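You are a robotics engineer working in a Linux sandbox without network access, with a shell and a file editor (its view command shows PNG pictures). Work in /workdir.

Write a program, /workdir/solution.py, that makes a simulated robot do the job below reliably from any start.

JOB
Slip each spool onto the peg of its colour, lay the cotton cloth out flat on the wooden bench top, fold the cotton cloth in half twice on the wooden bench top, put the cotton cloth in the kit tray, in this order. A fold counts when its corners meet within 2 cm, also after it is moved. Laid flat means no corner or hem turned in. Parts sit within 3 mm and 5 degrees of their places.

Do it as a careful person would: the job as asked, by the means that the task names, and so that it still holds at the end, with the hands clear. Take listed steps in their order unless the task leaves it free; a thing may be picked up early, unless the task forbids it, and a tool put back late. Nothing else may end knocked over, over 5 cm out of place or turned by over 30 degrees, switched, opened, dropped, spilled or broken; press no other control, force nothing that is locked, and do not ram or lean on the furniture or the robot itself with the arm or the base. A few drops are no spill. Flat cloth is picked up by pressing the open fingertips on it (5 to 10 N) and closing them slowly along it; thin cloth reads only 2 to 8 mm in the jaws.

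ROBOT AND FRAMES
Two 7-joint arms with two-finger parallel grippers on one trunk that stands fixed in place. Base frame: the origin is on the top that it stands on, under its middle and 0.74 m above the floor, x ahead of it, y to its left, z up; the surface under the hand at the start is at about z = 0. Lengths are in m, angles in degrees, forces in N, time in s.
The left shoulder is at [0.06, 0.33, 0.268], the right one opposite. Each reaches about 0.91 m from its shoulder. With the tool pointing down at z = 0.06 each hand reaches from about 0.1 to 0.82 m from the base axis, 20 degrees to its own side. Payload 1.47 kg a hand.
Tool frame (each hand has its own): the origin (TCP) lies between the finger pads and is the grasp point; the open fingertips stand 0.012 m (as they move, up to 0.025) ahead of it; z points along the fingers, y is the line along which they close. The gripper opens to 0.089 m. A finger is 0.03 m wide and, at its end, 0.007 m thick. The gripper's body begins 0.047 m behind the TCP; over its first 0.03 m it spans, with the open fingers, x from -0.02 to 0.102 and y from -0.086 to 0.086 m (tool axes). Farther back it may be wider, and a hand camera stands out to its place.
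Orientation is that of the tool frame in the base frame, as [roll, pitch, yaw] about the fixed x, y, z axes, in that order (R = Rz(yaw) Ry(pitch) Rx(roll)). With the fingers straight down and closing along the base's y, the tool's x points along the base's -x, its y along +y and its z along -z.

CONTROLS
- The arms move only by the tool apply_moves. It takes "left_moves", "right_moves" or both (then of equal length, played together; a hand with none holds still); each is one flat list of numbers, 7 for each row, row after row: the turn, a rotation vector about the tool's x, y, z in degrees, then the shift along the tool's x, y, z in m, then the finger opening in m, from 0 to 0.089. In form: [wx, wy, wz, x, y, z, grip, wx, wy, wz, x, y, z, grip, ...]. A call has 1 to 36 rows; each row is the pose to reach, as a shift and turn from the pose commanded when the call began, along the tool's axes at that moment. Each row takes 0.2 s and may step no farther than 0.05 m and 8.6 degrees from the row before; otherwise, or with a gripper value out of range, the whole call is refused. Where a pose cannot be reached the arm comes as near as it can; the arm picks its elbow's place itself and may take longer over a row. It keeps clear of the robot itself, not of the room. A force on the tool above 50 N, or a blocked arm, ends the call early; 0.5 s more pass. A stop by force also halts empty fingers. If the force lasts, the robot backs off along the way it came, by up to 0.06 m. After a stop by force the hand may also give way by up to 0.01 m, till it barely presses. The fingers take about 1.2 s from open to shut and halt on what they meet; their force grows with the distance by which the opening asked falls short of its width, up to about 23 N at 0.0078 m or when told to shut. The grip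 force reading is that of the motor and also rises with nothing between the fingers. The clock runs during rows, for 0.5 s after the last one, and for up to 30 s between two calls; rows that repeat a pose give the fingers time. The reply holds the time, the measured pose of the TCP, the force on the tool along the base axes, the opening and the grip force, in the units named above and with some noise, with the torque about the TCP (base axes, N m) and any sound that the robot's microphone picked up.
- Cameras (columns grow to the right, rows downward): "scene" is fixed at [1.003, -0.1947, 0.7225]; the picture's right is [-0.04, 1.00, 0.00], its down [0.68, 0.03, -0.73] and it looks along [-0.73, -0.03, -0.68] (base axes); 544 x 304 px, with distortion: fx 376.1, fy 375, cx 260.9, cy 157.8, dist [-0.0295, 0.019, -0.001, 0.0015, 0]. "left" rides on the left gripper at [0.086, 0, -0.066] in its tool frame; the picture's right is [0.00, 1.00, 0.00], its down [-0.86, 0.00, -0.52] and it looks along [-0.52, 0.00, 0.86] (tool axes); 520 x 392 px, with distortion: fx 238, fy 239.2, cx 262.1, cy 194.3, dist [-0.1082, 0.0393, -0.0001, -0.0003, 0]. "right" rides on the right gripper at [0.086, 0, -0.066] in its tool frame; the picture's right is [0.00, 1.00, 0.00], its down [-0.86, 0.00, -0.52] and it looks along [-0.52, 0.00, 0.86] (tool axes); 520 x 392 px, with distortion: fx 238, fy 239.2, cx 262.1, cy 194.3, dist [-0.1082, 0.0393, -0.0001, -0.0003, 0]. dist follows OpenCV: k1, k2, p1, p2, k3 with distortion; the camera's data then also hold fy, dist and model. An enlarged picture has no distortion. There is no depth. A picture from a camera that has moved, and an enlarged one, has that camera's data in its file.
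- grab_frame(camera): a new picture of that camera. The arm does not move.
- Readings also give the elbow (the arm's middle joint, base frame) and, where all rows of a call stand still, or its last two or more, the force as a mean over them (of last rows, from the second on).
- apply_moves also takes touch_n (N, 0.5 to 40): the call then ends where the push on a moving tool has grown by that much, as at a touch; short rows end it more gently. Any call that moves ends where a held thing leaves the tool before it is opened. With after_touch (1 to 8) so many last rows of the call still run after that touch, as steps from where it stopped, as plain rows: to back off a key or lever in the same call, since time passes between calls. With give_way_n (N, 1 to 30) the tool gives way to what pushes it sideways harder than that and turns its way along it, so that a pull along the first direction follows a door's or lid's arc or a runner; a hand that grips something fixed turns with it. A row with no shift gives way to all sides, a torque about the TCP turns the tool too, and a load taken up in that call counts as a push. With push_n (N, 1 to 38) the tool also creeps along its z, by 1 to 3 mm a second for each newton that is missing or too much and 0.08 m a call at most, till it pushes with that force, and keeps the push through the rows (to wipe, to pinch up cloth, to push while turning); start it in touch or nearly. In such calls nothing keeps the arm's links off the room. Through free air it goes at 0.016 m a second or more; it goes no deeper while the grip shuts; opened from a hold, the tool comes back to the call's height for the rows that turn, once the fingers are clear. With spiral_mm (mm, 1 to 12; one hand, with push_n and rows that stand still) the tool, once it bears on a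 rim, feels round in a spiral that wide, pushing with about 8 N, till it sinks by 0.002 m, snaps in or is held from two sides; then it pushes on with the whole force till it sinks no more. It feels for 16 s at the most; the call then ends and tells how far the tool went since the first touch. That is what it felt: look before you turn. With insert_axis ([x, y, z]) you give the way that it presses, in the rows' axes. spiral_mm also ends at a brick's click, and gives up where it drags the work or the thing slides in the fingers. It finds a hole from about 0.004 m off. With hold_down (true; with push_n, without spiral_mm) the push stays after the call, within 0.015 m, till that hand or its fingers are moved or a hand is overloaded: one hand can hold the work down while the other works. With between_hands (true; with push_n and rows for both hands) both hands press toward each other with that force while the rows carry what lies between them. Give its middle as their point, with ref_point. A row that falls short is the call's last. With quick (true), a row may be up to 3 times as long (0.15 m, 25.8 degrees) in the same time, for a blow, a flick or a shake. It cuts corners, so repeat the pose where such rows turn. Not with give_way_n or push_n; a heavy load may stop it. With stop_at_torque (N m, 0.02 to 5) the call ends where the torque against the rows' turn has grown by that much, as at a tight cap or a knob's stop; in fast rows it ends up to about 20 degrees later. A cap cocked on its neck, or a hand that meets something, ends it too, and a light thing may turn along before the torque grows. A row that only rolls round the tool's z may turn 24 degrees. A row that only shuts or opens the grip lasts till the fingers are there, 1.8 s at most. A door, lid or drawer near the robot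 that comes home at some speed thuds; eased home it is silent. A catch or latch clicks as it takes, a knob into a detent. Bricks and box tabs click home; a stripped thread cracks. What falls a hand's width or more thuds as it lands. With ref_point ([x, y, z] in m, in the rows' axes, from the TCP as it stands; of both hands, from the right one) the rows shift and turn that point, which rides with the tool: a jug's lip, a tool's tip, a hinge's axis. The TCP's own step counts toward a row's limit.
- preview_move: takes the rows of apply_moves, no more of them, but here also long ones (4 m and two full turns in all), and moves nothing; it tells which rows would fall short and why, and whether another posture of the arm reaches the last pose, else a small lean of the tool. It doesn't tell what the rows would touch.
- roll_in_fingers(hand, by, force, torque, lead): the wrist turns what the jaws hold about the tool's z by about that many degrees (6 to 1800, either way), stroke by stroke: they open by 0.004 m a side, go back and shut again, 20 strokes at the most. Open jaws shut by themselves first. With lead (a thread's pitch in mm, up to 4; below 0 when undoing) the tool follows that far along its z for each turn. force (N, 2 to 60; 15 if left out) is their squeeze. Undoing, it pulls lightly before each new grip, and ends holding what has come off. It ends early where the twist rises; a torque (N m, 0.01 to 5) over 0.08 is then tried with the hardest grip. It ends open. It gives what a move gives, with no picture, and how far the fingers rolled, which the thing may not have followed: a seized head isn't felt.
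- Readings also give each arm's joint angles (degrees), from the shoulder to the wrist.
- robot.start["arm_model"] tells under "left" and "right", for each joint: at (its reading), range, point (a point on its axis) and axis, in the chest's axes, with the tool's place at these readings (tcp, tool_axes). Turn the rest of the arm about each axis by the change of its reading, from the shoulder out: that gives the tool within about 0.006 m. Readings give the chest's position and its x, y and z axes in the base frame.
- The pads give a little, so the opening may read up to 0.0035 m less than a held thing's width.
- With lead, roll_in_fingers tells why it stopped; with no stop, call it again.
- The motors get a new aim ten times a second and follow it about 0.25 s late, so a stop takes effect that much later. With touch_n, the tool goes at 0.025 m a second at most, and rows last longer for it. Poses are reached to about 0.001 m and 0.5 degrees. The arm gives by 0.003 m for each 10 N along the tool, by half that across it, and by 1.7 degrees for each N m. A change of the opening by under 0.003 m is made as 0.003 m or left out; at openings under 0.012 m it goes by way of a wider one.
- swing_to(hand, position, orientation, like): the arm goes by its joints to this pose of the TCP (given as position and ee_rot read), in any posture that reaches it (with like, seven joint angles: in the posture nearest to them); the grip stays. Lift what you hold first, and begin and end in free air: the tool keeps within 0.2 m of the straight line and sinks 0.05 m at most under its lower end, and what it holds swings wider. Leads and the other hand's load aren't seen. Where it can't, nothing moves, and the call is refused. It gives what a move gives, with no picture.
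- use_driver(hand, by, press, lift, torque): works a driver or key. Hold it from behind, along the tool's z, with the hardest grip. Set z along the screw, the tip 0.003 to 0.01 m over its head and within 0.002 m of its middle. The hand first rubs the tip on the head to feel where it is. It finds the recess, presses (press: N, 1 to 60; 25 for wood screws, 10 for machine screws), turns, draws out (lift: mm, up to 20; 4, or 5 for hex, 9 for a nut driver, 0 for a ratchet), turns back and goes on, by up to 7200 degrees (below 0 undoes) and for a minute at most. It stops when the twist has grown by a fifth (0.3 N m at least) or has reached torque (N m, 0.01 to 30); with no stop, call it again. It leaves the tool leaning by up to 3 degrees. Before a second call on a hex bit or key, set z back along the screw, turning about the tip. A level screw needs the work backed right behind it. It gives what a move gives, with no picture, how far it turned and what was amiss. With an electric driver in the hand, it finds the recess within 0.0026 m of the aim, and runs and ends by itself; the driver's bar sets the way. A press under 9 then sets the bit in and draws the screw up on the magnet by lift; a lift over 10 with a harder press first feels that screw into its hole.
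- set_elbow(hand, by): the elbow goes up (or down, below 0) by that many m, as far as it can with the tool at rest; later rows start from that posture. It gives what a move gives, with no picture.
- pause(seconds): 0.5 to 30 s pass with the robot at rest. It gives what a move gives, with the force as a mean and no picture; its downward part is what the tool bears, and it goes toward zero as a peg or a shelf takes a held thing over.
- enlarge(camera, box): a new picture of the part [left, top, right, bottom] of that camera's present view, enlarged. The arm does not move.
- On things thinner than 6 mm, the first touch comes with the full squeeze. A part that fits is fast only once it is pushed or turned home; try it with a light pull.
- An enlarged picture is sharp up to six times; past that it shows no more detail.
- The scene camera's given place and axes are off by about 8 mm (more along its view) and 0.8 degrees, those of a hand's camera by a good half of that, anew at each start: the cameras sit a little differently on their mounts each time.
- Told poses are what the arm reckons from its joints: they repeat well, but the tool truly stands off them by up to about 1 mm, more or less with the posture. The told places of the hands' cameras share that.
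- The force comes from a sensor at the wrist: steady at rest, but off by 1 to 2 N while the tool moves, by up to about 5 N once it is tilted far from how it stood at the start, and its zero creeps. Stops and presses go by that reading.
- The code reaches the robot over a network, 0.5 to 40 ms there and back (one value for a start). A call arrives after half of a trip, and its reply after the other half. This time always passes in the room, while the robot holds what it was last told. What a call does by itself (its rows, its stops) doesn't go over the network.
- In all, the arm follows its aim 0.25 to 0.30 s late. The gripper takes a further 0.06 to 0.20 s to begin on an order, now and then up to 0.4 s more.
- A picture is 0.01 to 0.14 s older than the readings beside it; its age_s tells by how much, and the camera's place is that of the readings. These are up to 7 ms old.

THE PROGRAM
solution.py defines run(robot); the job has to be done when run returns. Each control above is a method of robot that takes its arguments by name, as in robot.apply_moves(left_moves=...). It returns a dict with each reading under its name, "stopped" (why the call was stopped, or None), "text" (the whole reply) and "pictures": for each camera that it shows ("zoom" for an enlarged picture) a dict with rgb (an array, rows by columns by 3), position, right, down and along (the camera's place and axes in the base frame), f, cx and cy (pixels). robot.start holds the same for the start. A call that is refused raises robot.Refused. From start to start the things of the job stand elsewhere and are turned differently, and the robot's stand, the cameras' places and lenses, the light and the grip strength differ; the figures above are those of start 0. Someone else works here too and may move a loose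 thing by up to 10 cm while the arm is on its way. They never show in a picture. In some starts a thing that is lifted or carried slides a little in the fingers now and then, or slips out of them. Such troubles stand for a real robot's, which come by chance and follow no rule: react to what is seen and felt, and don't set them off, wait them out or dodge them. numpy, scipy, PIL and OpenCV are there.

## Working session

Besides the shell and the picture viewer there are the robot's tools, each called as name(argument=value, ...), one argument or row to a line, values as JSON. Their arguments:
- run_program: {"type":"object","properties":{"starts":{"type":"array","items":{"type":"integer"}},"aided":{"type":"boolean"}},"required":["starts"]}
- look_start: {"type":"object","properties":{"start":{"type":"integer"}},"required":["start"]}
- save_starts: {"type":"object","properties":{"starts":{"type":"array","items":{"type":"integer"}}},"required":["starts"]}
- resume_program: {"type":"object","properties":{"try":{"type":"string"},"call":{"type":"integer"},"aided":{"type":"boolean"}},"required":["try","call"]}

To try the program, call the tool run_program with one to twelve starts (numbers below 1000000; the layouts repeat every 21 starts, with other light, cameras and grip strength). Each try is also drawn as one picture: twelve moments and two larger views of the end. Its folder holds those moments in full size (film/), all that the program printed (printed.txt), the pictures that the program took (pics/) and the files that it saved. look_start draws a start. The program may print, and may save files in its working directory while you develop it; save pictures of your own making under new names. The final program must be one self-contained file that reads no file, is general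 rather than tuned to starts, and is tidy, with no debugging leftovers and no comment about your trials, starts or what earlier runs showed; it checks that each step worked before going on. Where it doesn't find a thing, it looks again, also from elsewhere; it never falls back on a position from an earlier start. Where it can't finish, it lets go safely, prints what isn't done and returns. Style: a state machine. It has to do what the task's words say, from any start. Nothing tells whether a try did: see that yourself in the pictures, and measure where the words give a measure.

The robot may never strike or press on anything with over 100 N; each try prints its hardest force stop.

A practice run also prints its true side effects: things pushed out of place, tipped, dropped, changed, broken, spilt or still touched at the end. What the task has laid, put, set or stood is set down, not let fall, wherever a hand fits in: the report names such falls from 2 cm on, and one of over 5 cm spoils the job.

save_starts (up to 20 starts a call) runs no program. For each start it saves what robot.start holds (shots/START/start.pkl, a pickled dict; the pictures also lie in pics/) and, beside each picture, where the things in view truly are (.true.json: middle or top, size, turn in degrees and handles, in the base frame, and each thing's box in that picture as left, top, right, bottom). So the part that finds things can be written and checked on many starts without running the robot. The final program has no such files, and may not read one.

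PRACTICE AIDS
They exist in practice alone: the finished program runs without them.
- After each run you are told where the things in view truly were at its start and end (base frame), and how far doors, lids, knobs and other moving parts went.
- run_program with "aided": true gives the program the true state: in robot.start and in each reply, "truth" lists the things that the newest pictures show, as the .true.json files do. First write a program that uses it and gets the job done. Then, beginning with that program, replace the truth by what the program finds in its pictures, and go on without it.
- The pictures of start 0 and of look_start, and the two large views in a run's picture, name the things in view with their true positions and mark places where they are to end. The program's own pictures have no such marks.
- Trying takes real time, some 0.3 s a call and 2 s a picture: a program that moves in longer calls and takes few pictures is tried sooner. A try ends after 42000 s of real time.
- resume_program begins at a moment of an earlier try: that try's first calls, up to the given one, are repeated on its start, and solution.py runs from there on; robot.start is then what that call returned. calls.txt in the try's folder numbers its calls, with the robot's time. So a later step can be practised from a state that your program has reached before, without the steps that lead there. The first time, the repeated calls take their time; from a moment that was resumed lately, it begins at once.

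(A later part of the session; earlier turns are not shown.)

run_program(
  starts=[2],
  aided=true,
)

```text
start 2: the program ran to its end; ended at 7 s after 9 calls; force stops 0; side effects: none; picture: runs/004_start2/film.png
truly, at the start (base frame, m): twine spool middle [0.406, 0.414, 0.027], turned -5.0 degrees; twine spool middle [0.407, 0.313, 0.027], turned -5.0 degrees; twine spool middle [0.535, 0.392, 0.027], turned -5.0 degrees; twine spool middle [0.501, 0.295, 0.027], turned -5.0 degrees; cotton cloth middle [0.31, -0.317, 0.024], its own corners [[0.234, -0.409, 0.004], [0.303, -0.358, 0.022], [0.433, -0.393, 0.01], [0.286, -0.225, 0.001]], 25% lying open; wooden bench top top [0.218, 0.18, 0.0], turned 90.0 degrees; kit tray top [0.461, 0.35, 0.006], turned 175.0 degrees; kit tray middle [0.458, 0.319, 0.025], turned 175.0 degrees
truly, at the end (base frame, m): twine spool middle [0.406, 0.414, 0.027], turned -5.0 degrees; twine spool middle [0.407, 0.313, 0.027], turned -5.0 degrees; twine spool middle [0.535, 0.392, 0.027], turned -5.0 degrees; twine spool middle [0.501, 0.295, 0.027], turned -5.0 degrees; cotton cloth middle [0.31, -0.317, 0.024], its own corners [[0.234, -0.409, 0.004], [0.303, -0.358, 0.022], [0.433, -0.393, 0.01], [0.286, -0.225, 0.001]], 25% lying open; wooden bench top top [0.218, 0.18, 0.0], turned 90.0 degrees; kit tray top [0.461, 0.35, 0.006], turned 175.0 degrees; kit tray middle [0.458, 0.319, 0.025], turned 175.0 degrees
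0, 'foot_top_z': [0.006, 0.048]}, {'name': 'twine spool', 'centre': [0.501, 0.295, 0.027], 'size': [0.034, 0.034, 0.042], 'yaw': -5.0, 'tilt': 0, 'foot_top_z': [0.006, 0.048]}, {'name': 'cotton cloth', 'centre': [0.31, -0.317, 0.024], 'corners': [[0.433, -0.393, 0.01], [0.39, -0.215, 0.01], [0.273, -0.214, 0.008], [0.234, -0.409, 0.004]], 'top_z': 0.08, 'own_corners': [[0.234, -0.409, 0.004], [0.303, -0.358, 0.022], [0.433, -0.393, 0.01], [0.286, -0.225, 0.001]], 'lies_open': 0.25}, {'name': 'wooden bench top', 'top': [0.218, 0.18, 0.0], 'size': [1.4, 0.805], 'yaw': 90.0}, {'name': 'kit tray', 'top': [0.461, 0.35, 0.006], 'size': [0.25, 0.247], 'yaw': 175.0}, {'name': 'kit tray', 'centre': [0.458, 0.319, 0.025], 'size': [0.262, 0.322, 0.05], 'yaw': 175.0, 'tilt': 0, 'foot_top_z': [0.0, 0.05]}], 'pictures': {}}
2.529521942138672 {'stopped': None, 'text': "right hand would fall short: row 2 (row 2: the arm would meet the robot's body; short by 0.0 m and 41.0 degrees; another posture of the arm reaches the last pose)", 'right hand would fall short': "row 2 (row 2: the arm would meet the robot's body; short by 0.0 m and 41.0 degrees; another posture of the arm reaches the last pose)", 'truth': [{'name': 'twine spool', 'centre': [0.406, 0.414, 0.027], 'size': [0.034, 0.034, 0.042], 'yaw': -5.0, 'tilt': 0, 'foot_top_z': [0.006, 0.048]}, {'name': 'twine spool', 'centre': [0.407, 0.313, 0.027], 'size': [0.034, 0.034, 0.042], 'yaw': -5.0, 'tilt': 0, 'foot_top_z': [0.006, 0.048]}, {'name': 'twine spool', 'centre': [0.535, 0.392, 0.027], 'size': [0.034, 0.034, 0.042], 'yaw': -5.0, 'tilt': 0, 'foot_top_z': [0.006, 0.048]}, {'name': 'twine spool', 'centre': [0.501, 0.295, 0.027], 'size': [0.034, 0.034, 0.042], 'yaw': -5.0, 'tilt': 0, 'foot_top_z': [0.006, 0.048]}, {'name': 'cotton cloth',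 'centre': [0.31, -0.317, 0.024], 'corners': [[0.433, -0.393, 0.01], [0.39, -0.215, 0.01], [0.273, -0.214, 0.008], [0.234, -0.409, 0.004]], 'top_z': 0.08, 'own_corners': [[0.234, -0.409, 0.004], [0.303, -0.358, 0.022], [0.433, -0.393, 0.01], [0.286, -0.225, 0.001]], 'lies_open': 0.25}, {'name': 'wooden bench top', 'top': [0.218, 0.18, 0.0], 'size': [1.4, 0.805], 'yaw': 90.0}, {'name': 'kit tray', 'top': [0.461, 0.35, 0.006], 'size': [0.25, 0.247], 'yaw': 175.0}, {'name': 'kit tray', 'centre': [0.458, 0.319, 0.025], 'size': [0.262, 0.322, 0.05], 'yaw': 175.0, 'tilt': 0, 'foot_top_z': [0.0, 0.05]}], 'pictures': {}}
/workdir/runs/004_start2 ['.link', 'solution.py', 'printed.txt', 'pics']
```

```bash
cd /workdir; cut -c1-600 runs/004_start2/printed.txt | grep -v "^left_\|^right_\|^chest"; ls -R runs/004_start2; cat runs/004_start2/calls.txt
```

```text
['Refused', 'start']
dict_keys(['stopped', 'text', 'time_s', 'left_position', 'left_ee_rot', 'left_force', 'left_ft_torque', 'left_width', 'left_gripper_force', 'left_joint angles', 'left_elbow', 'right_position', 'right_ee_rot', 'right_force', 'right_ft_torque', 'right_width', 'right_gripper_force', 'right_joint angles', 'right_elbow', 'chest position', 'chest axes', 'truth', 'pictures', 'arm_model'])
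4.639104127883911 dict_keys(['stopped', 'text', 'time_s', 'left_position', 'left_ee_rot', 'left_force', 'left_ft_torque', 'left_width', 'left_gripper_force', 'left_joint angles', 'left_elbow', 'right_position', 'right_ee_rot', 'right_force', 'right_ft_torque', 'right_width', 'right_gripper_force', 'right_joint angles', 'right_elbow', "right joints allow a turn about the tool's z of", 'chest position', 'chest axes', 'truth', 'pictures']) <class 'dict'> []
time_s: 1.2
right joints allow a turn about the tool's z of: [350.0, -50.0]
[{'name': 'twine spool', 'centre': [0.406, 0.414, 0.027], 'size': [0.034, 0.034, 0.042], 'yaw': -5.0, 'tilt': 0, 'foot_top_z': [0.006, 0.048]}, {'name': 'twine spool', 'centre': [0.407, 0.313, 0.027], 'size': [0.034, 0.034, 0.042], 'yaw': -5.0, 'tilt': 0, 'foot_top_z': [0.006, 0.048]}, {'name': 'twine spool', 'centre': [0.535, 0.392, 0.027], 'size': [0.034, 0.034, 0.042], 'yaw': -5.0, 'tilt': 0, 'foot_top_z': [0.006, 0.048]}, {'name': 'twine spool', 'centre': [0.501, 0.295, 0.027], 'size': [0.034, 0.034, 0.042], 'yaw': -5.0, 'tilt': 0, 'foot_top_z': [0.006, 0.048]}, {'name': 'cotton cloth', 'c
1.2776763439178467 dict_keys(['stopped', 'text', 'taken', 'truth', 'pictures']) taken
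1.0061898231506348 dict_keys(['stopped', 'text', '1.86 times; it has an f, cx and cy of its own', 'truth', 'pictures']) 1.86 times; it has an f, cx and cy of its own {'position': array([ 0.1827, -0.0424,  0.351 ]), 'right': array([7.0e-04, 1.0e+00, 1.8e-03]), 'down': array([ 0.8547, -0.0015,  0.5191]), 'along': array([ 0.5191,  0.0012, -0.8547]), 'f': 442.2, 'cx': 122.8, 'cy': 387.7, 'age_s': 0.079, 'rgb': (392, 520, 3)}
1.3414137363433838 2.16 times; it has an f, cx and cy of its own {'position': array([ 1.0857, -0.1704,  0.726 ]), 'right': array([0.2583, 0.9661, 0.    ]), 'down': array([ 0.5745, -0.1536, -0.8039]), 'along': array([-0.7767,  0.2077, -0.5947]), 'f': 881.8, 'cx': 492.3, 'cy': -4.8, 'age_s': 0.081, 'rgb': (307, 544, 3)}
1.0137355327606201 0.93 times; it has an f, cx and cy of its own {'position': array([0.3585, 0.3922, 0.3117]), 'right': array([4.e-04, 1.e+00, 6.e-04]), 'down': array([ 8.556e-01, -6.000e-04,  5.176e-01]), 'along': array([ 5.176e-01,  3.000e-04, -8.556e-01]), 'f': 220.3, 'cx': 261.7, 'cy': 193.9, 'age_s': 0.097, 'rgb': (392, 520, 3)}
0.9771511554718018 3.64 times; it has an f, cx and cy of its own {'position': array([0.3585, 0.3922, 0.3117]), 'right': array([4.e-04, 1.e+00, 6.e-04]), 'down': array([ 8.556e-01, -7.000e-04,  5.177e-01]), 'along': array([ 5.177e-01,  4.000e-04, -8.556e-01]), 'f': 867.0, 'cx': 497.7, 'cy': 552.6, 'age_s': 0.094, 'rgb': (392, 520, 3)}
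19.80840253829956 time_s: 6.8
0.9805338382720947 {'stopped': None, 'text': 'every row is in reach', 'every row is in reach': '', 'truth': [{'name': 'twine spool', 'centre': [0.406, 0.414, 0.027], 'size': [0.034, 0.034, 0.042], 'yaw': -5.0, 'tilt': 0, 'foot_top_z': [0.006, 0.048]}, {'name': 'twine spool', 'centre': [0.407, 0.313, 0.027], 'size': [0.034, 0.034, 0.042], 'yaw': -5.0, 'tilt': 0, 'foot_top_z': [0.006, 0.048]}, {'name': 'twine spool', 'centre': [0.535, 0.392, 0.027], 'size': [0.034, 0.034, 0.042], 'yaw': -5.0, 'tilt': 0, 'foot_top_z': [0.006, 0.048]}, {'name': 'twine spool', 'centre': [0.501, 0.295, 0.027], 'size
2.529521942138672 {'stopped': None, 'text': "right hand would fall short: row 2 (row 2: the arm would meet the robot's body; short by 0.0 m and 41.0 degrees; another posture of the arm reaches the last pose)", 'right hand would fall short': "row 2 (row 2: the arm would meet the robot's body; short by 0.0 m and 41.0 degrees; another posture of the arm reaches the last pose)", 'truth': [{'name': 'twine spool', 'centre': [0.406, 0.414, 0.027], 'size': [0.034, 0.034, 0.042], 'yaw': -5.0, 'tilt': 0, 'foot_top_z': [0.006, 0.048]}, {'name': 'twine spool', 'centre': [0.407, 0.313, 0.027], 'size': [0.0
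/workdir/runs/004_start2 ['.link', 'solution.py', 'printed.txt', 'pics']
runs/004_start2:
calls.txt
film
film.png
pics
printed.txt
solution.py

runs/004_start2/film:
00_0s.png
01_0s.png
02_0s.png
03_7s.png
04_7s.png
05_7s.png
06_7s.png
07_7s.png
08_7s.png
09_7s.png
10_7s.png
11_7s.png

runs/004_start2/pics:
000_left.json
000_left.png
000_right.json
000_right.png
000_scene.json
000_scene.png
002_right.json
002_right.png
003_zoom.json
003_zoom.png
004_zoom.json
004_zoom.png
005_zoom.json
005_zoom.png
006_zoom.json
006_zoom.png
1 1.2 s apply_moves
2 1.2 s grab_frame
3 1.2 s enlarge
4 1.2 s enlarge
5 1.3 s enlarge
6 1.3 s enlarge
7 6.8 s pause
8 6.8 s preview_move
9 6.9 s preview_move
```

```bash
cd /workdir
python3 -c "
import cv2,numpy as np
p='runs/004_start2/pics/'
a=[cv2.imread(p+n+'.png') for n in ['002_right','003_zoom','004_zoom','005_zoom','006_zoom']]
a=[cv2.copyMakeBorder(x,0,392-x.shape[0],0,544-x.shape[1],0) for x in a]
cv2.imwrite('dev/v.png',np.vstack([np.hstack(a[2:4]),np.hstack([a[4],a[0]])]))
"
```

```text
(no output)
```

View /workdir/dev/v.png

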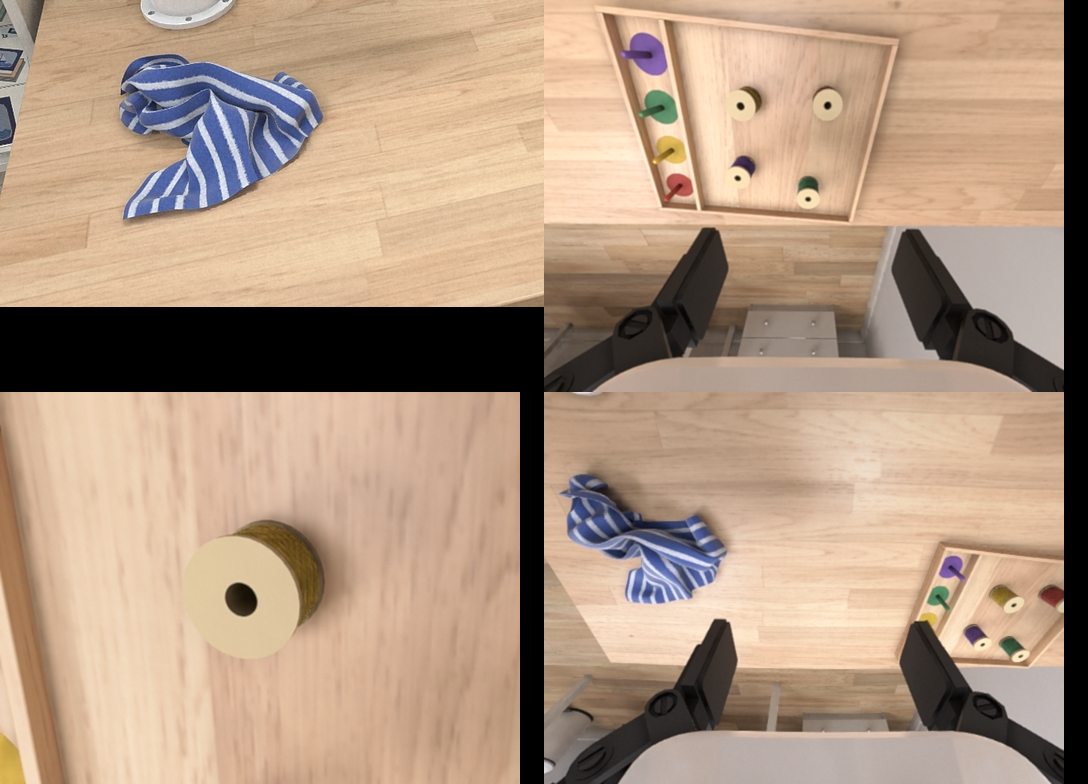

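```bash
cd /workdir; cat > dev/lib0.py <<'E'
import numpy as np, time, pickle, cv2
from scipy.spatial.transform import Rotation as Rot

SHOULDER = {'left': np.array([0.06, 0.33]), 'right': np.array([0.06, -0.33])}
DOWN = np.diag([-1.0, 1.0, -1.0])
OPEN = 0.089

def tool_rot(yaw, pitch=0.0, roll=0.0):
    return Rot.from_euler('ZYX', [yaw, pitch, roll], degrees=True).as_matrix() @ DOWN

def wrap(a):
    return (a + 180.0) % 360.0 - 180.0

class Rig:
    def __init__(self, robot):
        self.robot = robot
        self.r = robot.start
        self.grip = {h: (OPEN if self.r[h + '_width'] > 0.085 else (0.0 if self.r[h + '_gripper_force'] > 5 or self.r[h + '_width'] < 0.01 else self.r[h + '_width'])) for h in SHOULDER}
        self.truth = robot.start.get('truth')
        self.n = 0
    def pos(self, h): return np.array(self.r[h + '_position'], float)
    def rot(self, h): return Rot.from_euler('xyz', self.r[h + '_ee_rot'], degrees=True).as_matrix()
    def force(self, h): return np.array(self.r[h + '_force'], float)
    def width(self, h): return self.r[h + '_width']
    def azimuth(self, h, p):
        d = np.asarray(p)[:2] - SHOULDER[h]
        return np.degrees(np.arctan2(d[1], d[0]))
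    def state(self, h):
        yaw, pitch, roll = Rot.from_matrix(self.rot(h) @ DOWN).as_euler('ZYX', degrees=True)
        p = self.pos(h)
        j7 = self.r[h + '_joint angles'][6]
        guess = self.azimuth(h, p) + 180 - j7
        yaw = guess + wrap(yaw - guess)
        return np.array([*p, yaw, pitch, roll, self.grip[h]])
    def resolve(self, h, prev, w):
        s = prev.copy()
        if 'p' in w: s[:3] = w['p']
        if 'z' in w: s[2] = w['z']
        if 'd' in w: s[:3] += w['d']
        if 'yaw' in w:
            mid = self.azimuth(h, s) + 180
            s[3] = mid + wrap(w['yaw'] - mid)
        if 'pitch' in w: s[4] = w['pitch']
        if 'roll' in w: s[5] = w['roll']
        if 'g' in w: s[6] = w['g']
        return s
    def move(self, left=None, right=None, step=0.048, **opts):
        plans = {h: ([w] if isinstance(w, dict) else list(w)) for h, w in (('left', left), ('right', right)) if w is not None}
        cur = {h: self.state(h) for h in plans}
        track = {h: [] for h in plans}
        for i in range(max(len(v) for v in plans.values())):
            nxt, n = {}, 1
            for h, ws in plans.items():
                w = ws[i] if i < len(ws) else {}
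                nxt[h] = self.resolve(h, cur[h], w)
                d = nxt[h] - cur[h]
                n = max(n, w.get('n', 1), int(np.ceil(np.linalg.norm(d[:3]) / w.get('step', step))), int(np.ceil((np.abs(d[3:6]).sum() if abs(cur[h][4])+abs(nxt[h][4])>40 else np.linalg.norm(d[3:6])) / (24.0 if opts.get('quick') else 7.9))))
            for h in plans:
                track[h] += [cur[h] + (nxt[h] - cur[h]) * (k + 1) / n for k in range(n)]
            cur = nxt
        total = len(next(iter(track.values())))
        for a in range(0, total, 36):
            args = {}
            for h in plans:
                R0, p0 = self.rot(h), self.pos(h)
                rows = []
                for s in track[h][a:a + 36]:
                    rows += [*Rot.from_matrix(R0.T @ tool_rot(*s[3:6])).as_rotvec(degrees=True), *(R0.T @ (s[:3] - p0)), float(np.clip(s[6], 0, OPEN))]
                args[h + '_moves'] = [round(float(x), 5) for x in rows]
                self.grip[h] = rows[-1]
            self.call('apply_moves', **args, **opts)
            for h in plans:
                s = track[h][min(a + 35, total - 1)]
                err = np.linalg.norm(self.pos(h) - s[:3]); ang = np.degrees(Rot.from_matrix(self.rot(h).T @ tool_rot(*s[3:6])).magnitude())
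                print(f"  [{self.n}] t={self.r['time_s']} {h} p={self.pos(h).round(4).tolist()} ypr={self.state(h)[3:6].round(0).tolist()} err={err*1000:.1f}mm {ang:.1f}deg F={self.r[h+'_force']} w={self.width(h)} gf={self.r[h+'_gripper_force']} j={self.r[h+'_joint angles']} stop={self.r['stopped']}", flush=True)
            if self.r['stopped']: break
        return self.r
    def call(self, name, **kw):
        r = getattr(self.robot, name)(**kw)
        self.n += 1
        if 'time_s' in r: self.r = r
        if r.get('truth'): self.truth = r['truth']
        return r
    def frame(self, cam): return self.call('grab_frame', camera=cam)['pictures'][cam]
    def zoom(self, cam, box): return self.call('enlarge', camera=cam, box=[int(b) for b in box])['pictures']['zoom']
    def cloth(self):
        for t in self.truth or []:
            if 'cloth' in t['name']: return t
    def show(self, tag=''):
        c = self.cloth()
        print(tag, 'call', self.n, c and (c['own_corners'], c['lies_open'], c['top_z']), flush=True)
E
cat > dev/e1.py <<'E'
def run(robot):
    g = Rig(robot); t0=time.time()
    c = np.array(g.cloth()['own_corners']); m = np.array(g.cloth()['centre'])
    k = np.argmax(np.linalg.norm((c-m)[:,:2],axis=1)*(c[:,2]<0.02)); P = c[k]
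    u = (m-P)[:2]; u/=np.linalg.norm(u)
    print('corner',P,u)
    yaw = np.degrees(np.arctan2(u[1],u[0]))   # fingers close across the bisector
    q = P[:2]+u*0.025
    g.move(right=[dict(p=[*q,0.25],yaw=yaw,g=0.04)], left=[dict(p=[0.35,0.2,0.35],yaw=180)])
    g.frame('right')
    g.move(right=dict(z=0.045))
    g.frame('right')
    g.move(right=dict(z=0.015),touch_n=3)
    g.frame('right')
    g.move(right=dict(g=0.0,n=8),push_n=6)
    print(g.r['text'])
    g.frame('right')
    g.move(right=dict(z=0.08))
    g.frame('right'); g.frame('scene'); g.show()
    g.move(right=[dict(p=[0.38,-0.3,0.3]),dict(p=[0.38,-0.2,0.6])])
    g.frame('right'); g.frame('scene'); g.show()
    g.move(right=[dict(p=[0.38,-0.15,0.48]),dict(p=[0.38,0.1,0.1])], left=[dict(p=[0.35,0.45,0.35])])
    g.frame('right'); g.frame('scene'); g.show()
    print('real',time.time()-t0)
E
cat dev/lib0.py dev/e1.py > solution.py
```

```text
(no output)
```

run_program(
  starts=[2,1,8],
  aided=true,
)

```text
start 2: the program ran to its end; ended at 19 s after 17 calls; force stops 0; side effects: none; picture: runs/005_start2/film.png
truly, at the start (base frame, m): twine spool middle [0.406, 0.414, 0.027], turned -5.0 degrees; twine spool middle [0.407, 0.313, 0.027], turned -5.0 degrees; twine spool middle [0.535, 0.392, 0.027], turned -5.0 degrees; twine spool middle [0.501, 0.295, 0.027], turned -5.0 degrees; cotton cloth middle [0.31, -0.317, 0.024], its own corners [[0.234, -0.409, 0.004], [0.303, -0.358, 0.022], [0.433, -0.393, 0.01], [0.286, -0.225, 0.001]], 25% lying open; wooden bench top top [0.218, 0.18, 0.0], turned 90.0 degrees; kit tray top [0.461, 0.35, 0.006], turned 175.0 degrees; kit tray middle [0.458, 0.319, 0.025], turned 175.0 degrees
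truly, at the end (base frame, m): twine spool middle [0.406, 0.414, 0.027], turned -5.0 degrees; twine spool middle [0.407, 0.313, 0.027], turned -5.0 degrees; twine spool middle [0.535, 0.392, 0.027], turned -5.0 degrees; twine spool middle [0.501, 0.295, 0.027], turned -5.0 degrees; cotton cloth middle [0.31, -0.317, 0.024], its own corners [[0.234, -0.409, 0.004], [0.303, -0.358, 0.022], [0.433, -0.393, 0.01], [0.286, -0.225, 0.001]], 25% lying open; wooden bench top top [0.218, 0.18, 0.0], turned 90.0 degrees; kit tray top [0.461, 0.35, 0.006], turned 175.0 degrees; kit tray middle [0.458, 0.319, 0.025], turned 175.0 degrees
gf=0.0 j=[21.7, 2.6, 2.2, 149.7, 0.3, 27.7, -70.1] stop=None
  [5] t=6.7 right p=[0.3983, -0.18, 0.0242] ypr=[274.0, 0.0, 0.0] err=9.2mm 0.1deg F=[-0.3, 0.0, 0.9] w=0.0401 gf=0.3 j=[21.6, 6.4, 2.2, 149.9, -0.1, 23.5, -69.8] stop=stopped in row 1 (right hand): the force on the tool changed by as much as was asked; the commanded pose now lies on the row's line, as far along as the tool got
  [7] t=11.7 right p=[0.3986, -0.1798, 0.0243] ypr=[274.0, 0.0, -0.0] err=0.4mm 0.4deg F=[-1.6, -0.2, 5.7] w=0.0 gf=18.5 j=[21.6, 6.5, 2.2, 149.7, -0.5, 23.9, -69.3] stop=None
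time_s: 11.7
left_position: [0.4071, 0.3173, 0.2871]
left_ee_rot: [180.0, -0.1, -109.8]
left_force: [-0.2, -0.3, -0.2]
left_mean force: [-0.23, -0.31, -0.22]
left_ft_torque: [0.04, -0.03, -0.01]
left_width: 0.0887
left_gripper_force: 0.0
left_joint angles: [-135.7, -109.6, 25.6, 120.1, 71.5, 154.6, 175.0]
left_elbow: [0.285, 0.142, 0.214]
right_position: [0.3986, -0.1798, 0.0243]
right_ee_rot: [-179.9, 0.0, 93.6]
right_force: [-1.6, -0.2, 5.7]
right_mean force: [-1.11, -0.25, 6.26]
right_ft_torque: [-0.05, -0.03, -0.01]
right_width: 0.0
right_gripper_force: 18.5
right_joint angles: [21.6, 6.5, 2.2, 149.7, -0.5, 23.9, -69.3]
right_elbow: [0.1388, -0.2971, 0.5529]
right joints allow a turn about the tool's z of: [250.0, -110.0]
chest position: [0.0001, -0.0, 0.2679]
chest axes: [[1.0, 0.0, 0.0001], [0.0, 1.0, 0.0], [-0.0001, 0.0, 1.0]]
  [9] t=12.7 right p=[0.3977, -0.1803, 0.0776] ypr=[274.0, 0.0, 0.0] err=2.6mm 0.1deg F=[0.2, -0.2, 0.3] w=0.0 gf=19.0 j=[21.4, -3.2, 2.5, 148.8, 0.4, 34.4, -70.0] stop=None
 call 11 ([[0.234, -0.409, 0.004], [0.303, -0.358, 0.022], [0.433, -0.393, 0.01], [0.286, -0.225, 0.001]], 0.25, 0.08)
  [12] t=15.9 right p=[0.3797, -0.2012, 0.6007] ypr=[274.0, 0.0, 0.0] err=1.4mm 0.2deg F=[-0.2, 0.3, 0.1] w=0.0 gf=18.5 j=[19.6, 3.4, 2.6, 43.7, -0.2, 132.7, -71.6] stop=None
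 call 14 ([[0.234, -0.409, 0.004], [0.303, -0.358, 0.022], [0.433, -0.393, 0.01], [0.286, -0.225, 0.001]], 0.25, 0.08)
  [15] t=19.4 left p=[0.3498, 0.45, 0.3505] ypr=[70.0, 0.0, 0.0] err=0.5mm 0.0deg F=[0.4, -0.1, 0.0] w=0.0887 gf=0.1 j=[-146.7, -92.4, 30.9, 115.9, 56.6, 142.1, 152.2] stop=None
  [15] t=19.4 right p=[0.3797, 0.0886, 0.1177] ypr=[274.0, -0.0, -0.0] err=21.1mm 0.3deg F=[-0.5, -0.2, -0.2] w=0.0 gf=18.0 j=[34.0, 19.3, 20.0, 112.5, -8.5, 49.7, -35.2] stop=None
 call 17 ([[0.234, -0.409, 0.004], [0.303, -0.358, 0.022], [0.433, -0.393, 0.01], [0.286, -0.225, 0.001]], 0.25, 0.08)
real 87.2750837802887

start 1: the program ran to its end; ended at 20 s after 17 calls; force stops 0; side effects: none; picture: runs/005_start1/film.png
truly, at the start (base frame, m): twine spool middle [0.298, 0.312, 0.027], turned 86.0 degrees; twine spool middle [0.398, 0.315, 0.027], turned 86.0 degrees; twine spool middle [0.316, 0.441, 0.027], turned 86.0 degrees; twine spool middle [0.414, 0.41, 0.027], turned 86.0 degrees; cotton cloth middle [0.325, -0.259, 0.025], its own corners [[0.236, -0.337, 0.003], [0.325, -0.317, 0.025], [0.4, -0.356, 0.001], [0.31, -0.148, 0.001]], 26% lying open; wooden bench top top [0.218, 0.23, 0.0], turned 90.0 degrees; kit tray top [0.36, 0.368, 0.006], turned -94.0 degrees; kit tray middle [0.391, 0.366, 0.025], turned -94.0 degrees
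truly, at the end (base frame, m): twine spool middle [0.298, 0.312, 0.027], turned 86.0 degrees; twine spool middle [0.398, 0.315, 0.027], turned 86.0 degrees; twine spool middle [0.316, 0.441, 0.027], turned 86.0 degrees; twine spool middle [0.414, 0.41, 0.027], turned 86.0 degrees; cotton cloth middle [0.325, -0.259, 0.025], its own corners [[0.236, -0.337, 0.003], [0.325, -0.317, 0.025], [0.4, -0.356, 0.001], [0.31, -0.148, 0.001]], 26% lying open; kit tray top [0.36, 0.368, 0.006], turned -94.0 degrees; kit tray middle [0.391, 0.366, 0.025], turned -94.0 degrees
1, -0.1084, 0.0248] ypr=[252.0, -0.0, -0.0] err=9.8mm 0.2deg F=[-0.6, -0.3, 1.2] w=0.04 gf=0.1 j=[33.8, 14.0, -2.2, 138.5, 0.8, 27.7, -40.6] stop=stopped in row 1 (right hand): the force on the tool changed by as much as was asked; the commanded pose now lies on the row's line, as far along as the tool got
  [7] t=12.4 right p=[0.4215, -0.108, 0.0249] ypr=[252.0, 0.0, 0.0] err=0.6mm 0.3deg F=[-1.5, -0.6, 5.6] w=0.0 gf=22.2 j=[33.6, 13.9, -1.9, 138.6, 1.0, 27.3, -40.8] stop=None
time_s: 12.4
left_position: [0.4008, 0.3504, 0.3205]
left_ee_rot: [-179.9, 0.1, -101.8]
left_force: [0.4, -0.1, 0.3]
left_mean force: [0.41, -0.08, 0.25]
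left_ft_torque: [0.02, 0.07, -0.01]
left_width: 0.0888
left_gripper_force: 0.1
left_joint angles: [-141.8, -103.8, 24.0, 115.7, 67.1, 154.4, 175.2]
left_elbow: [0.3059, 0.1642, 0.245]
right_position: [0.4215, -0.108, 0.0249]
right_ee_rot: [179.9, -0.1, 71.6]
right_force: [-1.5, -0.6, 5.6]
right_mean force: [-1.27, -0.39, 6.06]
right_ft_torque: [-0.01, 0.02, -0.02]
right_width: 0.0
right_gripper_force: 22.2
right_joint angles: [33.6, 13.9, -1.9, 138.6, 1.0, 27.3, -40.8]
right_elbow: [0.162, -0.264, 0.54]
right joints allow a turn about the tool's z of: [260.0, -180.0]
chest position: [-0.0002, -0.0, 0.2679]
chest axes: [[1.0, 0.0, 0.0001], [0.0, 1.0, 0.0], [-0.0001, 0.0, 1.0]]
  [9] t=13.6 right p=[0.4219, -0.1081, 0.0781] ypr=[252.0, 0.0, 0.0] err=1.9mm 0.0deg F=[0.1, 0.0, 0.1] w=0.0 gf=22.7 j=[33.4, 5.8, -1.8, 137.7, 0.3, 36.3, -40.3] stop=None
 call 11 ([[0.236, -0.337, 0.003], [0.325, -0.317, 0.025], [0.4, -0.356, 0.001], [0.31, -0.148, 0.001]], 0.26, 0.082)
  [12] t=16.1 right p=[0.398, -0.2201, 0.2083] ypr=[252.0, 0.0, 0.0] err=392.6mm 0.4deg F=[-0.2, -0.2, 0.3] w=0.0 gf=22.6 j=[20.3, -21.4, -2.1, 141.6, -0.8, 59.3, -53.1] stop=stopped in row 6 (right hand): the arm was blocked; the commanded pose is now the measured one
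 call 14 ([[0.236, -0.337, 0.003], [0.325, -0.317, 0.025], [0.4, -0.356, 0.001], [0.31, -0.148, 0.001]], 0.26, 0.082)
  [15] t=19.9 left p=[0.3499, 0.4496, 0.3494] ypr=[78.0, -0.0, -0.0] err=0.7mm 0.0deg F=[0.4, 0.1, 0.0] w=0.0888 gf=0.0 j=[-148.7, -93.8, 29.6, 115.9, 57.2, 144.0, 158.8] stop=None
  [15] t=19.9 right p=[0.3796, 0.0869, 0.1204] ypr=[252.0, 0.0, 0.0] err=24.2mm 0.1deg F=[-0.5, 0.0, 0.1] w=0.0 gf=22.9 j=[34.8, 18.4, 19.1, 113.2, -8.1, 49.3, -13.5] stop=None
 call 17 ([[0.236, -0.337, 0.003], [0.325, -0.317, 0.025], [0.4, -0.356, 0.001], [0.31, -0.148, 0.001]], 0.26, 0.082)
real 86.55250263214111

start 8: the program ran to its end; ended at 17 s after 17 calls; force stops 0; side effects: none; picture: runs/005_start8/film.png
truly, at the start (base frame, m): twine spool middle [0.391, 0.236, 0.027], turned 159.0 degrees; twine spool middle [0.418, 0.333, 0.027], turned 159.0 degrees; twine spool middle [0.274, 0.293, 0.027], turned 159.0 degrees; twine spool middle [0.333, 0.377, 0.027], turned 159.0 degrees; cotton cloth middle [0.264, -0.358, 0.026], its own corners [[0.221, -0.457, 0.001], [0.3, -0.385, 0.001], [0.396, -0.385, 0.001], [0.187, -0.276, 0.001]], 27% lying open; wooden bench top top [0.217, 0.18, 0.0], turned 90.0 degrees; kit tray top [0.356, 0.313, 0.006], turned -22.0 degrees; kit tray middle [0.368, 0.342, 0.025], turned -22.0 degrees
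truly, at the end (base frame, m): twine spool middle [0.391, 0.236, 0.027], turned 159.0 degrees; twine spool middle [0.418, 0.333, 0.027], turned 159.0 degrees; twine spool middle [0.274, 0.293, 0.027], turned 159.0 degrees; twine spool middle [0.333, 0.377, 0.027], turned 159.0 degrees; cotton cloth middle [0.264, -0.358, 0.026], its own corners [[0.221, -0.457, 0.001], [0.3, -0.385, 0.001], [0.396, -0.385, 0.001], [0.187, -0.276, 0.001]], 27% lying open; wooden bench top top [0.217, 0.18, 0.0], turned 90.0 degrees; kit tray top [0.356, 0.313, 0.006], turned -22.0 degrees; kit tray middle [0.368, 0.342, 0.025], turned -22.0 degrees
 gf=0.1 j=[15.8, 7.6, 8.5, 142.8, -2.4, 29.9, -76.9] stop=None
  [5] t=5.9 right p=[0.4265, -0.1627, 0.0243] ypr=[283.0, -0.0, -0.0] err=9.3mm 0.1deg F=[-0.4, -0.4, 1.7] w=0.0399 gf=0.0 j=[15.9, 11.2, 8.2, 142.9, -3.7, 26.1, -75.9] stop=stopped in row 1 (right hand): the force on the tool changed by as much as was asked; the commanded pose now lies on the row's line, as far along as the tool got
  [7] t=9.7 right p=[0.4261, -0.1631, 0.0245] ypr=[283.0, 0.0, 0.0] err=0.6mm 0.2deg F=[-0.9, -1.0, 5.1] w=0.0 gf=13.1 j=[15.8, 11.1, 8.3, 143.1, -3.7, 25.9, -76.2] stop=None
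time_s: 9.7
left_position: [0.3911, 0.2903, 0.2928]
left_ee_rot: [179.8, 0.0, -111.1]
left_force: [-0.2, 0.0, -0.1]
left_mean force: [-0.1, -0.01, -0.1]
left_ft_torque: [0.01, -0.02, -0.01]
left_width: 0.0888
left_gripper_force: 0.0
left_joint angles: [-130.6, -109.0, 24.8, 120.9, 67.6, 154.6, 175.2]
left_elbow: [0.2668, 0.122, 0.218]
right_position: [0.4261, -0.1631, 0.0245]
right_ee_rot: [180.0, 0.0, 103.4]
right_force: [-0.9, -1.0, 5.1]
right_mean force: [-1.21, -0.61, 6.14]
right_ft_torque: [0.05, 0.0, 0.02]
right_width: 0.0
right_gripper_force: 13.1
right_joint angles: [15.8, 11.1, 8.3, 143.1, -3.7, 25.9, -76.2]
right_elbow: [0.1611, -0.2938, 0.5461]
right joints allow a turn about the tool's z of: [300.0, -140.0]
chest position: [-0.0, -0.0, 0.268]
chest axes: [[1.0, 0.0, 0.0001], [0.0, 1.0, 0.0], [-0.0001, 0.0, 1.0]]
  [9] t=10.6 right p=[0.4261, -0.1632, 0.0783] ypr=[283.0, 0.0, 0.0] err=1.7mm 0.1deg F=[0.0, -0.3, -0.2] w=0.0 gf=13.1 j=[15.1, 2.3, 9.4, 142.2, -0.7, 35.5, -78.4] stop=None
 call 11 ([[0.221, -0.457, 0.001], [0.3, -0.385, 0.001], [0.396, -0.385, 0.001], [0.187, -0.276, 0.001]], 0.27, 0.082)
  [12] t=14.0 right p=[0.3815, -0.1994, 0.6007] ypr=[283.0, 0.0, 0.0] err=1.8mm 0.0deg F=[0.1, 0.1, 0.2] w=0.0 gf=13.3 j=[14.9, 4.3, 8.4, 42.5, -0.9, 133.2, -80.7] stop=None
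 call 14 ([[0.221, -0.457, 0.001], [0.3, -0.385, 0.001], [0.396, -0.385, 0.001], [0.187, -0.276, 0.001]], 0.27, 0.082)
  [15] t=16.7 left p=[0.3493, 0.4496, 0.3504] ypr=[69.0, 0.0, 0.0] err=0.9mm 0.0deg F=[-0.1, -0.1, -0.1] w=0.0888 gf=0.1 j=[-143.9, -90.9, 32.4, 116.5, 55.8, 139.6, 152.8] stop=None
  [15] t=16.7 right p=[0.3778, 0.0227, 0.2169] ypr=[283.0, -0.0, -0.0] err=140.2mm 0.2deg F=[0.1, -0.1, 0.3] w=0.0 gf=12.8 j=[24.0, 2.0, 24.3, 116.7, -1.0, 61.7, -54.7] stop=None
 call 17 ([[0.221, -0.457, 0.001], [0.3, -0.385, 0.001], [0.396, -0.385, 0.001], [0.187, -0.276, 0.001]], 0.27, 0.082)
real 76.68918681144714
```

```bash
cd /workdir; ls -lt --time-style=full-iso runs | head; for d in $(ls -d runs/* | tail -3); do grep -v "^left_\|^right_\|^chest" $d/printed.txt | cut -c1-250; done
```

```text
total 20
drwxr-xr-x 4 agent agent 4096 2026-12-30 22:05:24.837554888 +0000 005_start2
drwxr-xr-x 4 agent agent 4096 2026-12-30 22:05:14.641555346 +0000 005_start1
drwxr-xr-x 4 agent agent 4096 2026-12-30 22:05:03.665555839 +0000 005_start8
drwxr-xr-x 4 agent agent 4096 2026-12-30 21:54:39.713583860 +0000 004_start2
drwxr-xr-x 3 agent agent 4096 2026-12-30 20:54:32.245745867 +0000 002_start1
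corner [ 0.4   -0.356  0.001] [-0.61167959  0.7911056 ]
  [1] t=3.9 left p=[0.4009, 0.3505, 0.3204] ypr=[78.0, -0.0, -0.0] err=161.6mm 101.8deg F=[0.2, -0.2, 0.1] w=0.0888 gf=0.0 j=[-141.9, -103.8, 24.0, 115.6, 67.1, 154.4, 175.2] stop=None
  [1] t=3.9 right p=[0.4212, -0.1088, 0.2626] ypr=[252.0, -0.0, 0.0] err=230.7mm 123.9deg F=[-0.5, -0.1, 0.2] w=0.0648 gf=0.1 j=[35.5, -9.9, -3.6, 121.7, -0.9, 68.3, -39.4] stop=None
  [3] t=5.5 right p=[0.4214, -0.1086, 0.045] ypr=[252.0, -0.0, -0.0] err=0.3mm 0.2deg F=[-0.5, -0.3, 0.2] w=0.04 gf=0.0 j=[34.1, 10.8, -2.5, 138.2, 0.6, 31.3, -40.5] stop=None
  [5] t=7.2 right p=[0.4211, -0.1084, 0.0248] ypr=[252.0, -0.0, -0.0] err=9.8mm 0.2deg F=[-0.6, -0.3, 1.2] w=0.04 gf=0.1 j=[33.8, 14.0, -2.2, 138.5, 0.8, 27.7, -40.6] stop=stopped in row 1 (right hand): the force on the tool changed by as much as was
  [7] t=12.4 right p=[0.4215, -0.108, 0.0249] ypr=[252.0, 0.0, 0.0] err=0.6mm 0.3deg F=[-1.5, -0.6, 5.6] w=0.0 gf=22.2 j=[33.6, 13.9, -1.9, 138.6, 1.0, 27.3, -40.8] stop=None
time_s: 12.4
right joints allow a turn about the tool's z of: [260.0, -180.0]
  [9] t=13.6 right p=[0.4219, -0.1081, 0.0781] ypr=[252.0, 0.0, 0.0] err=1.9mm 0.0deg F=[0.1, 0.0, 0.1] w=0.0 gf=22.7 j=[33.4, 5.8, -1.8, 137.7, 0.3, 36.3, -40.3] stop=None
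 call 11 ([[0.236, -0.337, 0.003], [0.325, -0.317, 0.025], [0.4, -0.356, 0.001], [0.31, -0.148, 0.001]], 0.26, 0.082)
  [12] t=16.1 right p=[0.398, -0.2201, 0.2083] ypr=[252.0, 0.0, 0.0] err=392.6mm 0.4deg F=[-0.2, -0.2, 0.3] w=0.0 gf=22.6 j=[20.3, -21.4, -2.1, 141.6, -0.8, 59.3, -53.1] stop=stopped in row 6 (right hand): the arm was blocked; the commanded pose is n
 call 14 ([[0.236, -0.337, 0.003], [0.325, -0.317, 0.025], [0.4, -0.356, 0.001], [0.31, -0.148, 0.001]], 0.26, 0.082)
  [15] t=19.9 left p=[0.3499, 0.4496, 0.3494] ypr=[78.0, -0.0, -0.0] err=0.7mm 0.0deg F=[0.4, 0.1, 0.0] w=0.0888 gf=0.0 j=[-148.7, -93.8, 29.6, 115.9, 57.2, 144.0, 158.8] stop=None
  [15] t=19.9 right p=[0.3796, 0.0869, 0.1204] ypr=[252.0, 0.0, 0.0] err=24.2mm 0.1deg F=[-0.5, 0.0, 0.1] w=0.0 gf=22.9 j=[34.8, 18.4, 19.1, 113.2, -8.1, 49.3, -13.5] stop=None
 call 17 ([[0.236, -0.337, 0.003], [0.325, -0.317, 0.025], [0.4, -0.356, 0.001], [0.31, -0.148, 0.001]], 0.26, 0.082)
real 86.55250263214111
corner [ 0.433 -0.393  0.01 ] [-0.85070704  0.52564012]
  [1] t=3.3 left p=[0.4072, 0.3174, 0.2869] ypr=[70.0, 0.0, 0.0] err=145.0mm 109.8deg F=[-0.2, -0.5, 0.1] w=0.0887 gf=0.1 j=[-135.7, -109.6, 25.6, 120.1, 71.5, 154.6, 175.0] stop=None
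  [1] t=3.3 right p=[0.3984, -0.1788, 0.2723] ypr=[274.0, 0.0, 0.0] err=202.7mm 125.4deg F=[-0.2, -0.2, -0.2] w=0.068 gf=0.1 j=[21.9, -20.8, 1.7, 130.4, 1.0, 70.2, -70.5] stop=None
  [3] t=4.9 right p=[0.398, -0.1797, 0.0445] ypr=[274.0, 0.0, 0.0] err=1.1mm 0.2deg F=[-0.2, 0.1, -0.1] w=0.0401 gf=0.0 j=[21.7, 2.6, 2.2, 149.7, 0.3, 27.7, -70.1] stop=None
  [5] t=6.7 right p=[0.3983, -0.18, 0.0242] ypr=[274.0, 0.0, 0.0] err=9.2mm 0.1deg F=[-0.3, 0.0, 0.9] w=0.0401 gf=0.3 j=[21.6, 6.4, 2.2, 149.9, -0.1, 23.5, -69.8] stop=stopped in row 1 (right hand): the force on the tool changed by as much as was ask
  [7] t=11.7 right p=[0.3986, -0.1798, 0.0243] ypr=[274.0, 0.0, -0.0] err=0.4mm 0.4deg F=[-1.6, -0.2, 5.7] w=0.0 gf=18.5 j=[21.6, 6.5, 2.2, 149.7, -0.5, 23.9, -69.3] stop=None
time_s: 11.7
right joints allow a turn about the tool's z of: [250.0, -110.0]
  [9] t=12.7 right p=[0.3977, -0.1803, 0.0776] ypr=[274.0, 0.0, 0.0] err=2.6mm 0.1deg F=[0.2, -0.2, 0.3] w=0.0 gf=19.0 j=[21.4, -3.2, 2.5, 148.8, 0.4, 34.4, -70.0] stop=None
 call 11 ([[0.234, -0.409, 0.004], [0.303, -0.358, 0.022], [0.433, -0.393, 0.01], [0.286, -0.225, 0.001]], 0.25, 0.08)
  [12] t=15.9 right p=[0.3797, -0.2012, 0.6007] ypr=[274.0, 0.0, 0.0] err=1.4mm 0.2deg F=[-0.2, 0.3, 0.1] w=0.0 gf=18.5 j=[19.6, 3.4, 2.6, 43.7, -0.2, 132.7, -71.6] stop=None
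 call 14 ([[0.234, -0.409, 0.004], [0.303, -0.358, 0.022], [0.433, -0.393, 0.01], [0.286, -0.225, 0.001]], 0.25, 0.08)
  [15] t=19.4 left p=[0.3498, 0.45, 0.3505] ypr=[70.0, 0.0, 0.0] err=0.5mm 0.0deg F=[0.4, -0.1, 0.0] w=0.0887 gf=0.1 j=[-146.7, -92.4, 30.9, 115.9, 56.6, 142.1, 152.2] stop=None
  [15] t=19.4 right p=[0.3797, 0.0886, 0.1177] ypr=[274.0, -0.0, -0.0] err=21.1mm 0.3deg F=[-0.5, -0.2, -0.2] w=0.0 gf=18.0 j=[34.0, 19.3, 20.0, 112.5, -8.5, 49.7, -35.2] stop=None
 call 17 ([[0.234, -0.409, 0.004], [0.303, -0.358, 0.022], [0.433, -0.393, 0.01], [0.286, -0.225, 0.001]], 0.25, 0.08)
real 87.2750837802887
corner [ 0.396 -0.385  0.001] [-0.97971493  0.20039624]
  [1] t=2.6 left p=[0.3916, 0.2906, 0.2923] ypr=[69.0, -0.0, 0.0] err=115.2mm 111.0deg F=[-0.1, 0.1, 0.0] w=0.0888 gf=0.0 j=[-130.7, -109.2, 24.7, 120.9, 67.7, 154.6, 175.3] stop=None
  [1] t=2.6 right p=[0.4257, -0.1638, 0.2662] ypr=[283.0, -0.0, -0.0] err=223.5mm 114.7deg F=[-0.2, -0.2, 0.3] w=0.0689 gf=0.0 j=[15.8, -14.3, 7.9, 125.4, 2.0, 68.9, -80.5] stop=None
  [3] t=4.1 right p=[0.4263, -0.1633, 0.0451] ypr=[283.0, -0.0, -0.0] err=0.8mm 0.1deg F=[0.2, -0.4, 0.6] w=0.0399 gf=0.1 j=[15.8, 7.6, 8.5, 142.8, -2.4, 29.9, -76.9] stop=None
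  [5] t=5.9 right p=[0.4265, -0.1627, 0.0243] ypr=[283.0, -0.0, -0.0] err=9.3mm 0.1deg F=[-0.4, -0.4, 1.7] w=0.0399 gf=0.0 j=[15.9, 11.2, 8.2, 142.9, -3.7, 26.1, -75.9] stop=stopped in row 1 (right hand): the force on the tool changed by as much as w
  [7] t=9.7 right p=[0.4261, -0.1631, 0.0245] ypr=[283.0, 0.0, 0.0] err=0.6mm 0.2deg F=[-0.9, -1.0, 5.1] w=0.0 gf=13.1 j=[15.8, 11.1, 8.3, 143.1, -3.7, 25.9, -76.2] stop=None
time_s: 9.7
right joints allow a turn about the tool's z of: [300.0, -140.0]
  [9] t=10.6 right p=[0.4261, -0.1632, 0.0783] ypr=[283.0, 0.0, 0.0] err=1.7mm 0.1deg F=[0.0, -0.3, -0.2] w=0.0 gf=13.1 j=[15.1, 2.3, 9.4, 142.2, -0.7, 35.5, -78.4] stop=None
 call 11 ([[0.221, -0.457, 0.001], [0.3, -0.385, 0.001], [0.396, -0.385, 0.001], [0.187, -0.276, 0.001]], 0.27, 0.082)
  [12] t=14.0 right p=[0.3815, -0.1994, 0.6007] ypr=[283.0, 0.0, 0.0] err=1.8mm 0.0deg F=[0.1, 0.1, 0.2] w=0.0 gf=13.3 j=[14.9, 4.3, 8.4, 42.5, -0.9, 133.2, -80.7] stop=None
 call 14 ([[0.221, -0.457, 0.001], [0.3, -0.385, 0.001], [0.396, -0.385, 0.001], [0.187, -0.276, 0.001]], 0.27, 0.082)
  [15] t=16.7 left p=[0.3493, 0.4496, 0.3504] ypr=[69.0, 0.0, 0.0] err=0.9mm 0.0deg F=[-0.1, -0.1, -0.1] w=0.0888 gf=0.1 j=[-143.9, -90.9, 32.4, 116.5, 55.8, 139.6, 152.8] stop=None
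  [15] t=16.7 right p=[0.3778, 0.0227, 0.2169] ypr=[283.0, -0.0, -0.0] err=140.2mm 0.2deg F=[0.1, -0.1, 0.3] w=0.0 gf=12.8 j=[24.0, 2.0, 24.3, 116.7, -1.0, 61.7, -54.7] stop=None
 call 17 ([[0.221, -0.457, 0.001], [0.3, -0.385, 0.001], [0.396, -0.385, 0.001], [0.187, -0.276, 0.001]], 0.27, 0.082)
real 76.68918681144714
```

```bash
cd /workdir
python3 - <<'E'
s=open('dev/lib0.py').read()
s=s.replace("guess = self.azimuth(h, p) + 180 - j7","guess = self.azimuth(h, p) + 180 - j7 * SIDE[h]")
s=s.replace("OPEN = 0.089","OPEN = 0.089\nSIDE = {'left': -1, 'right': 1}\nLOG = open('log.txt', 'w')\ndef log(*a): print(*a, file=LOG, flush=True)")
s=s.replace("print(f\"  [","log(f\"  [").replace("stop={self.r['stopped']}\", flush=True)","{(self.r['stopped'] or '')[:90]}\")")
s=s.replace("print(tag, 'call', self.n, c and (c['own_corners'], c['lies_open'], c['top_z']), flush=True)","log(tag, 'call', self.n, c and (c['own_corners'], c['lies_open'], c['top_z']))")
s=s.replace("j={self.r[h+'_joint angles']}","j={[round(x) for x in self.r[h+'_joint angles']]}")
s+='''
    def swing(self, h, p, yaw, pitch=0.0):
        az = self.azimuth(h, p)
        like = [az * SIDE[h], -10, 0, 120, 0, 70, wrap(az + 180 - yaw) * SIDE[h]]
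        self.call('swing_to', hand=h, position=[float(x) for x in p], orientation=Rot.from_matrix(tool_rot(yaw, pitch)).as_euler('xyz', degrees=True).tolist(), like=[float(x) for x in like])
        log(f"  [{self.n}] swing t={self.r['time_s']} {h} p={self.pos(h).tolist()} j={self.r[h+'_joint angles']} {self.r['stopped']}")
'''
open('dev/lib0.py','w').write(s)
E
cat > dev/e1.py <<'E'
def run(robot):
    g = Rig(robot); t0=time.time()
    g.swing('left',[0.38,0.4,0.3],190)
    g.swing('right',[0.38,-0.25,0.3],190)
    c = np.array(g.cloth()['own_corners']); m = np.array(g.cloth()['centre'])
    k = np.argmax(np.linalg.norm((c-m)[:,:2],axis=1)*(c[:,2]<0.02)); P = c[k]
    u = (m-P)[:2]; u/=np.linalg.norm(u)
    log('corner',P,u)
    yaw = np.degrees(np.arctan2(u[1],u[0]))   # fingers close across the bisector
    q = P[:2]+u*0.025
    g.move(right=[dict(p=[*q,0.25],yaw=yaw,g=0.04)])
    g.frame('right')
    g.move(right=dict(z=0.04))
    g.move(right=dict(z=0.015),touch_n=3)
    g.frame('right')
    g.move(right=dict(g=0.0,n=8),push_n=6)
    g.frame('right')
    g.move(right=dict(z=0.08))
    g.frame('right'); g.frame('scene'); g.show()
    g.move(right=[dict(p=[0.38,-0.3,0.3]),dict(p=[0.38,-0.25,0.6])])
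    g.frame('right'); g.frame('scene'); g.show()
    g.move(right=[dict(p=[0.38,-0.25,0.48]),dict(p=[0.38,0.1,0.1])])
    g.frame('right'); g.frame('scene'); g.show()
    log('real',time.time()-t0)
E
cat dev/lib0.py dev/e1.py > solution.py
cat > dev/sheet.py <<'E'
import sys,glob,cv2,numpy as np,os
# sheet.py rundir pattern[,pattern] cols scale [first last]
d,pat,cols,sc=sys.argv[1],sys.argv[2],int(sys.argv[3]),float(sys.argv[4])
lo,hi=(int(sys.argv[5]),int(sys.argv[6])) if len(sys.argv)>5 else (1,9999)
fs=[]
for dd in d.split(','):
    fs+=sorted(f for p in pat.split(',') for f in glob.glob(f'runs/{dd}/pics/*{p}*.png') if lo<=int(os.path.basename(f).split('_')[0])<=hi)
ims=[]
H=max(cv2.imread(f).shape[0] for f in fs)
for f in fs:
    x=cv2.imread(f); x=cv2.copyMakeBorder(x,0,H-x.shape[0],0,544-x.shape[1],0)
    x=cv2.resize(x,None,fx=sc,fy=sc,interpolation=cv2.INTER_AREA)
    cv2.putText(x,f.split('/')[1][4:].replace('start','s')+' '+os.path.basename(f)[:-4],(3,14),0,0.45,(0,0,255),1); ims.append(x)
while len(ims)%cols: ims.append(ims[0]*0)
cv2.imwrite('dev/v.png',np.vstack([np.hstack(ims[i:i+cols]) for i in range(0,len(ims),cols)]))
print(len(fs))
E
```

```text
(no output)
```

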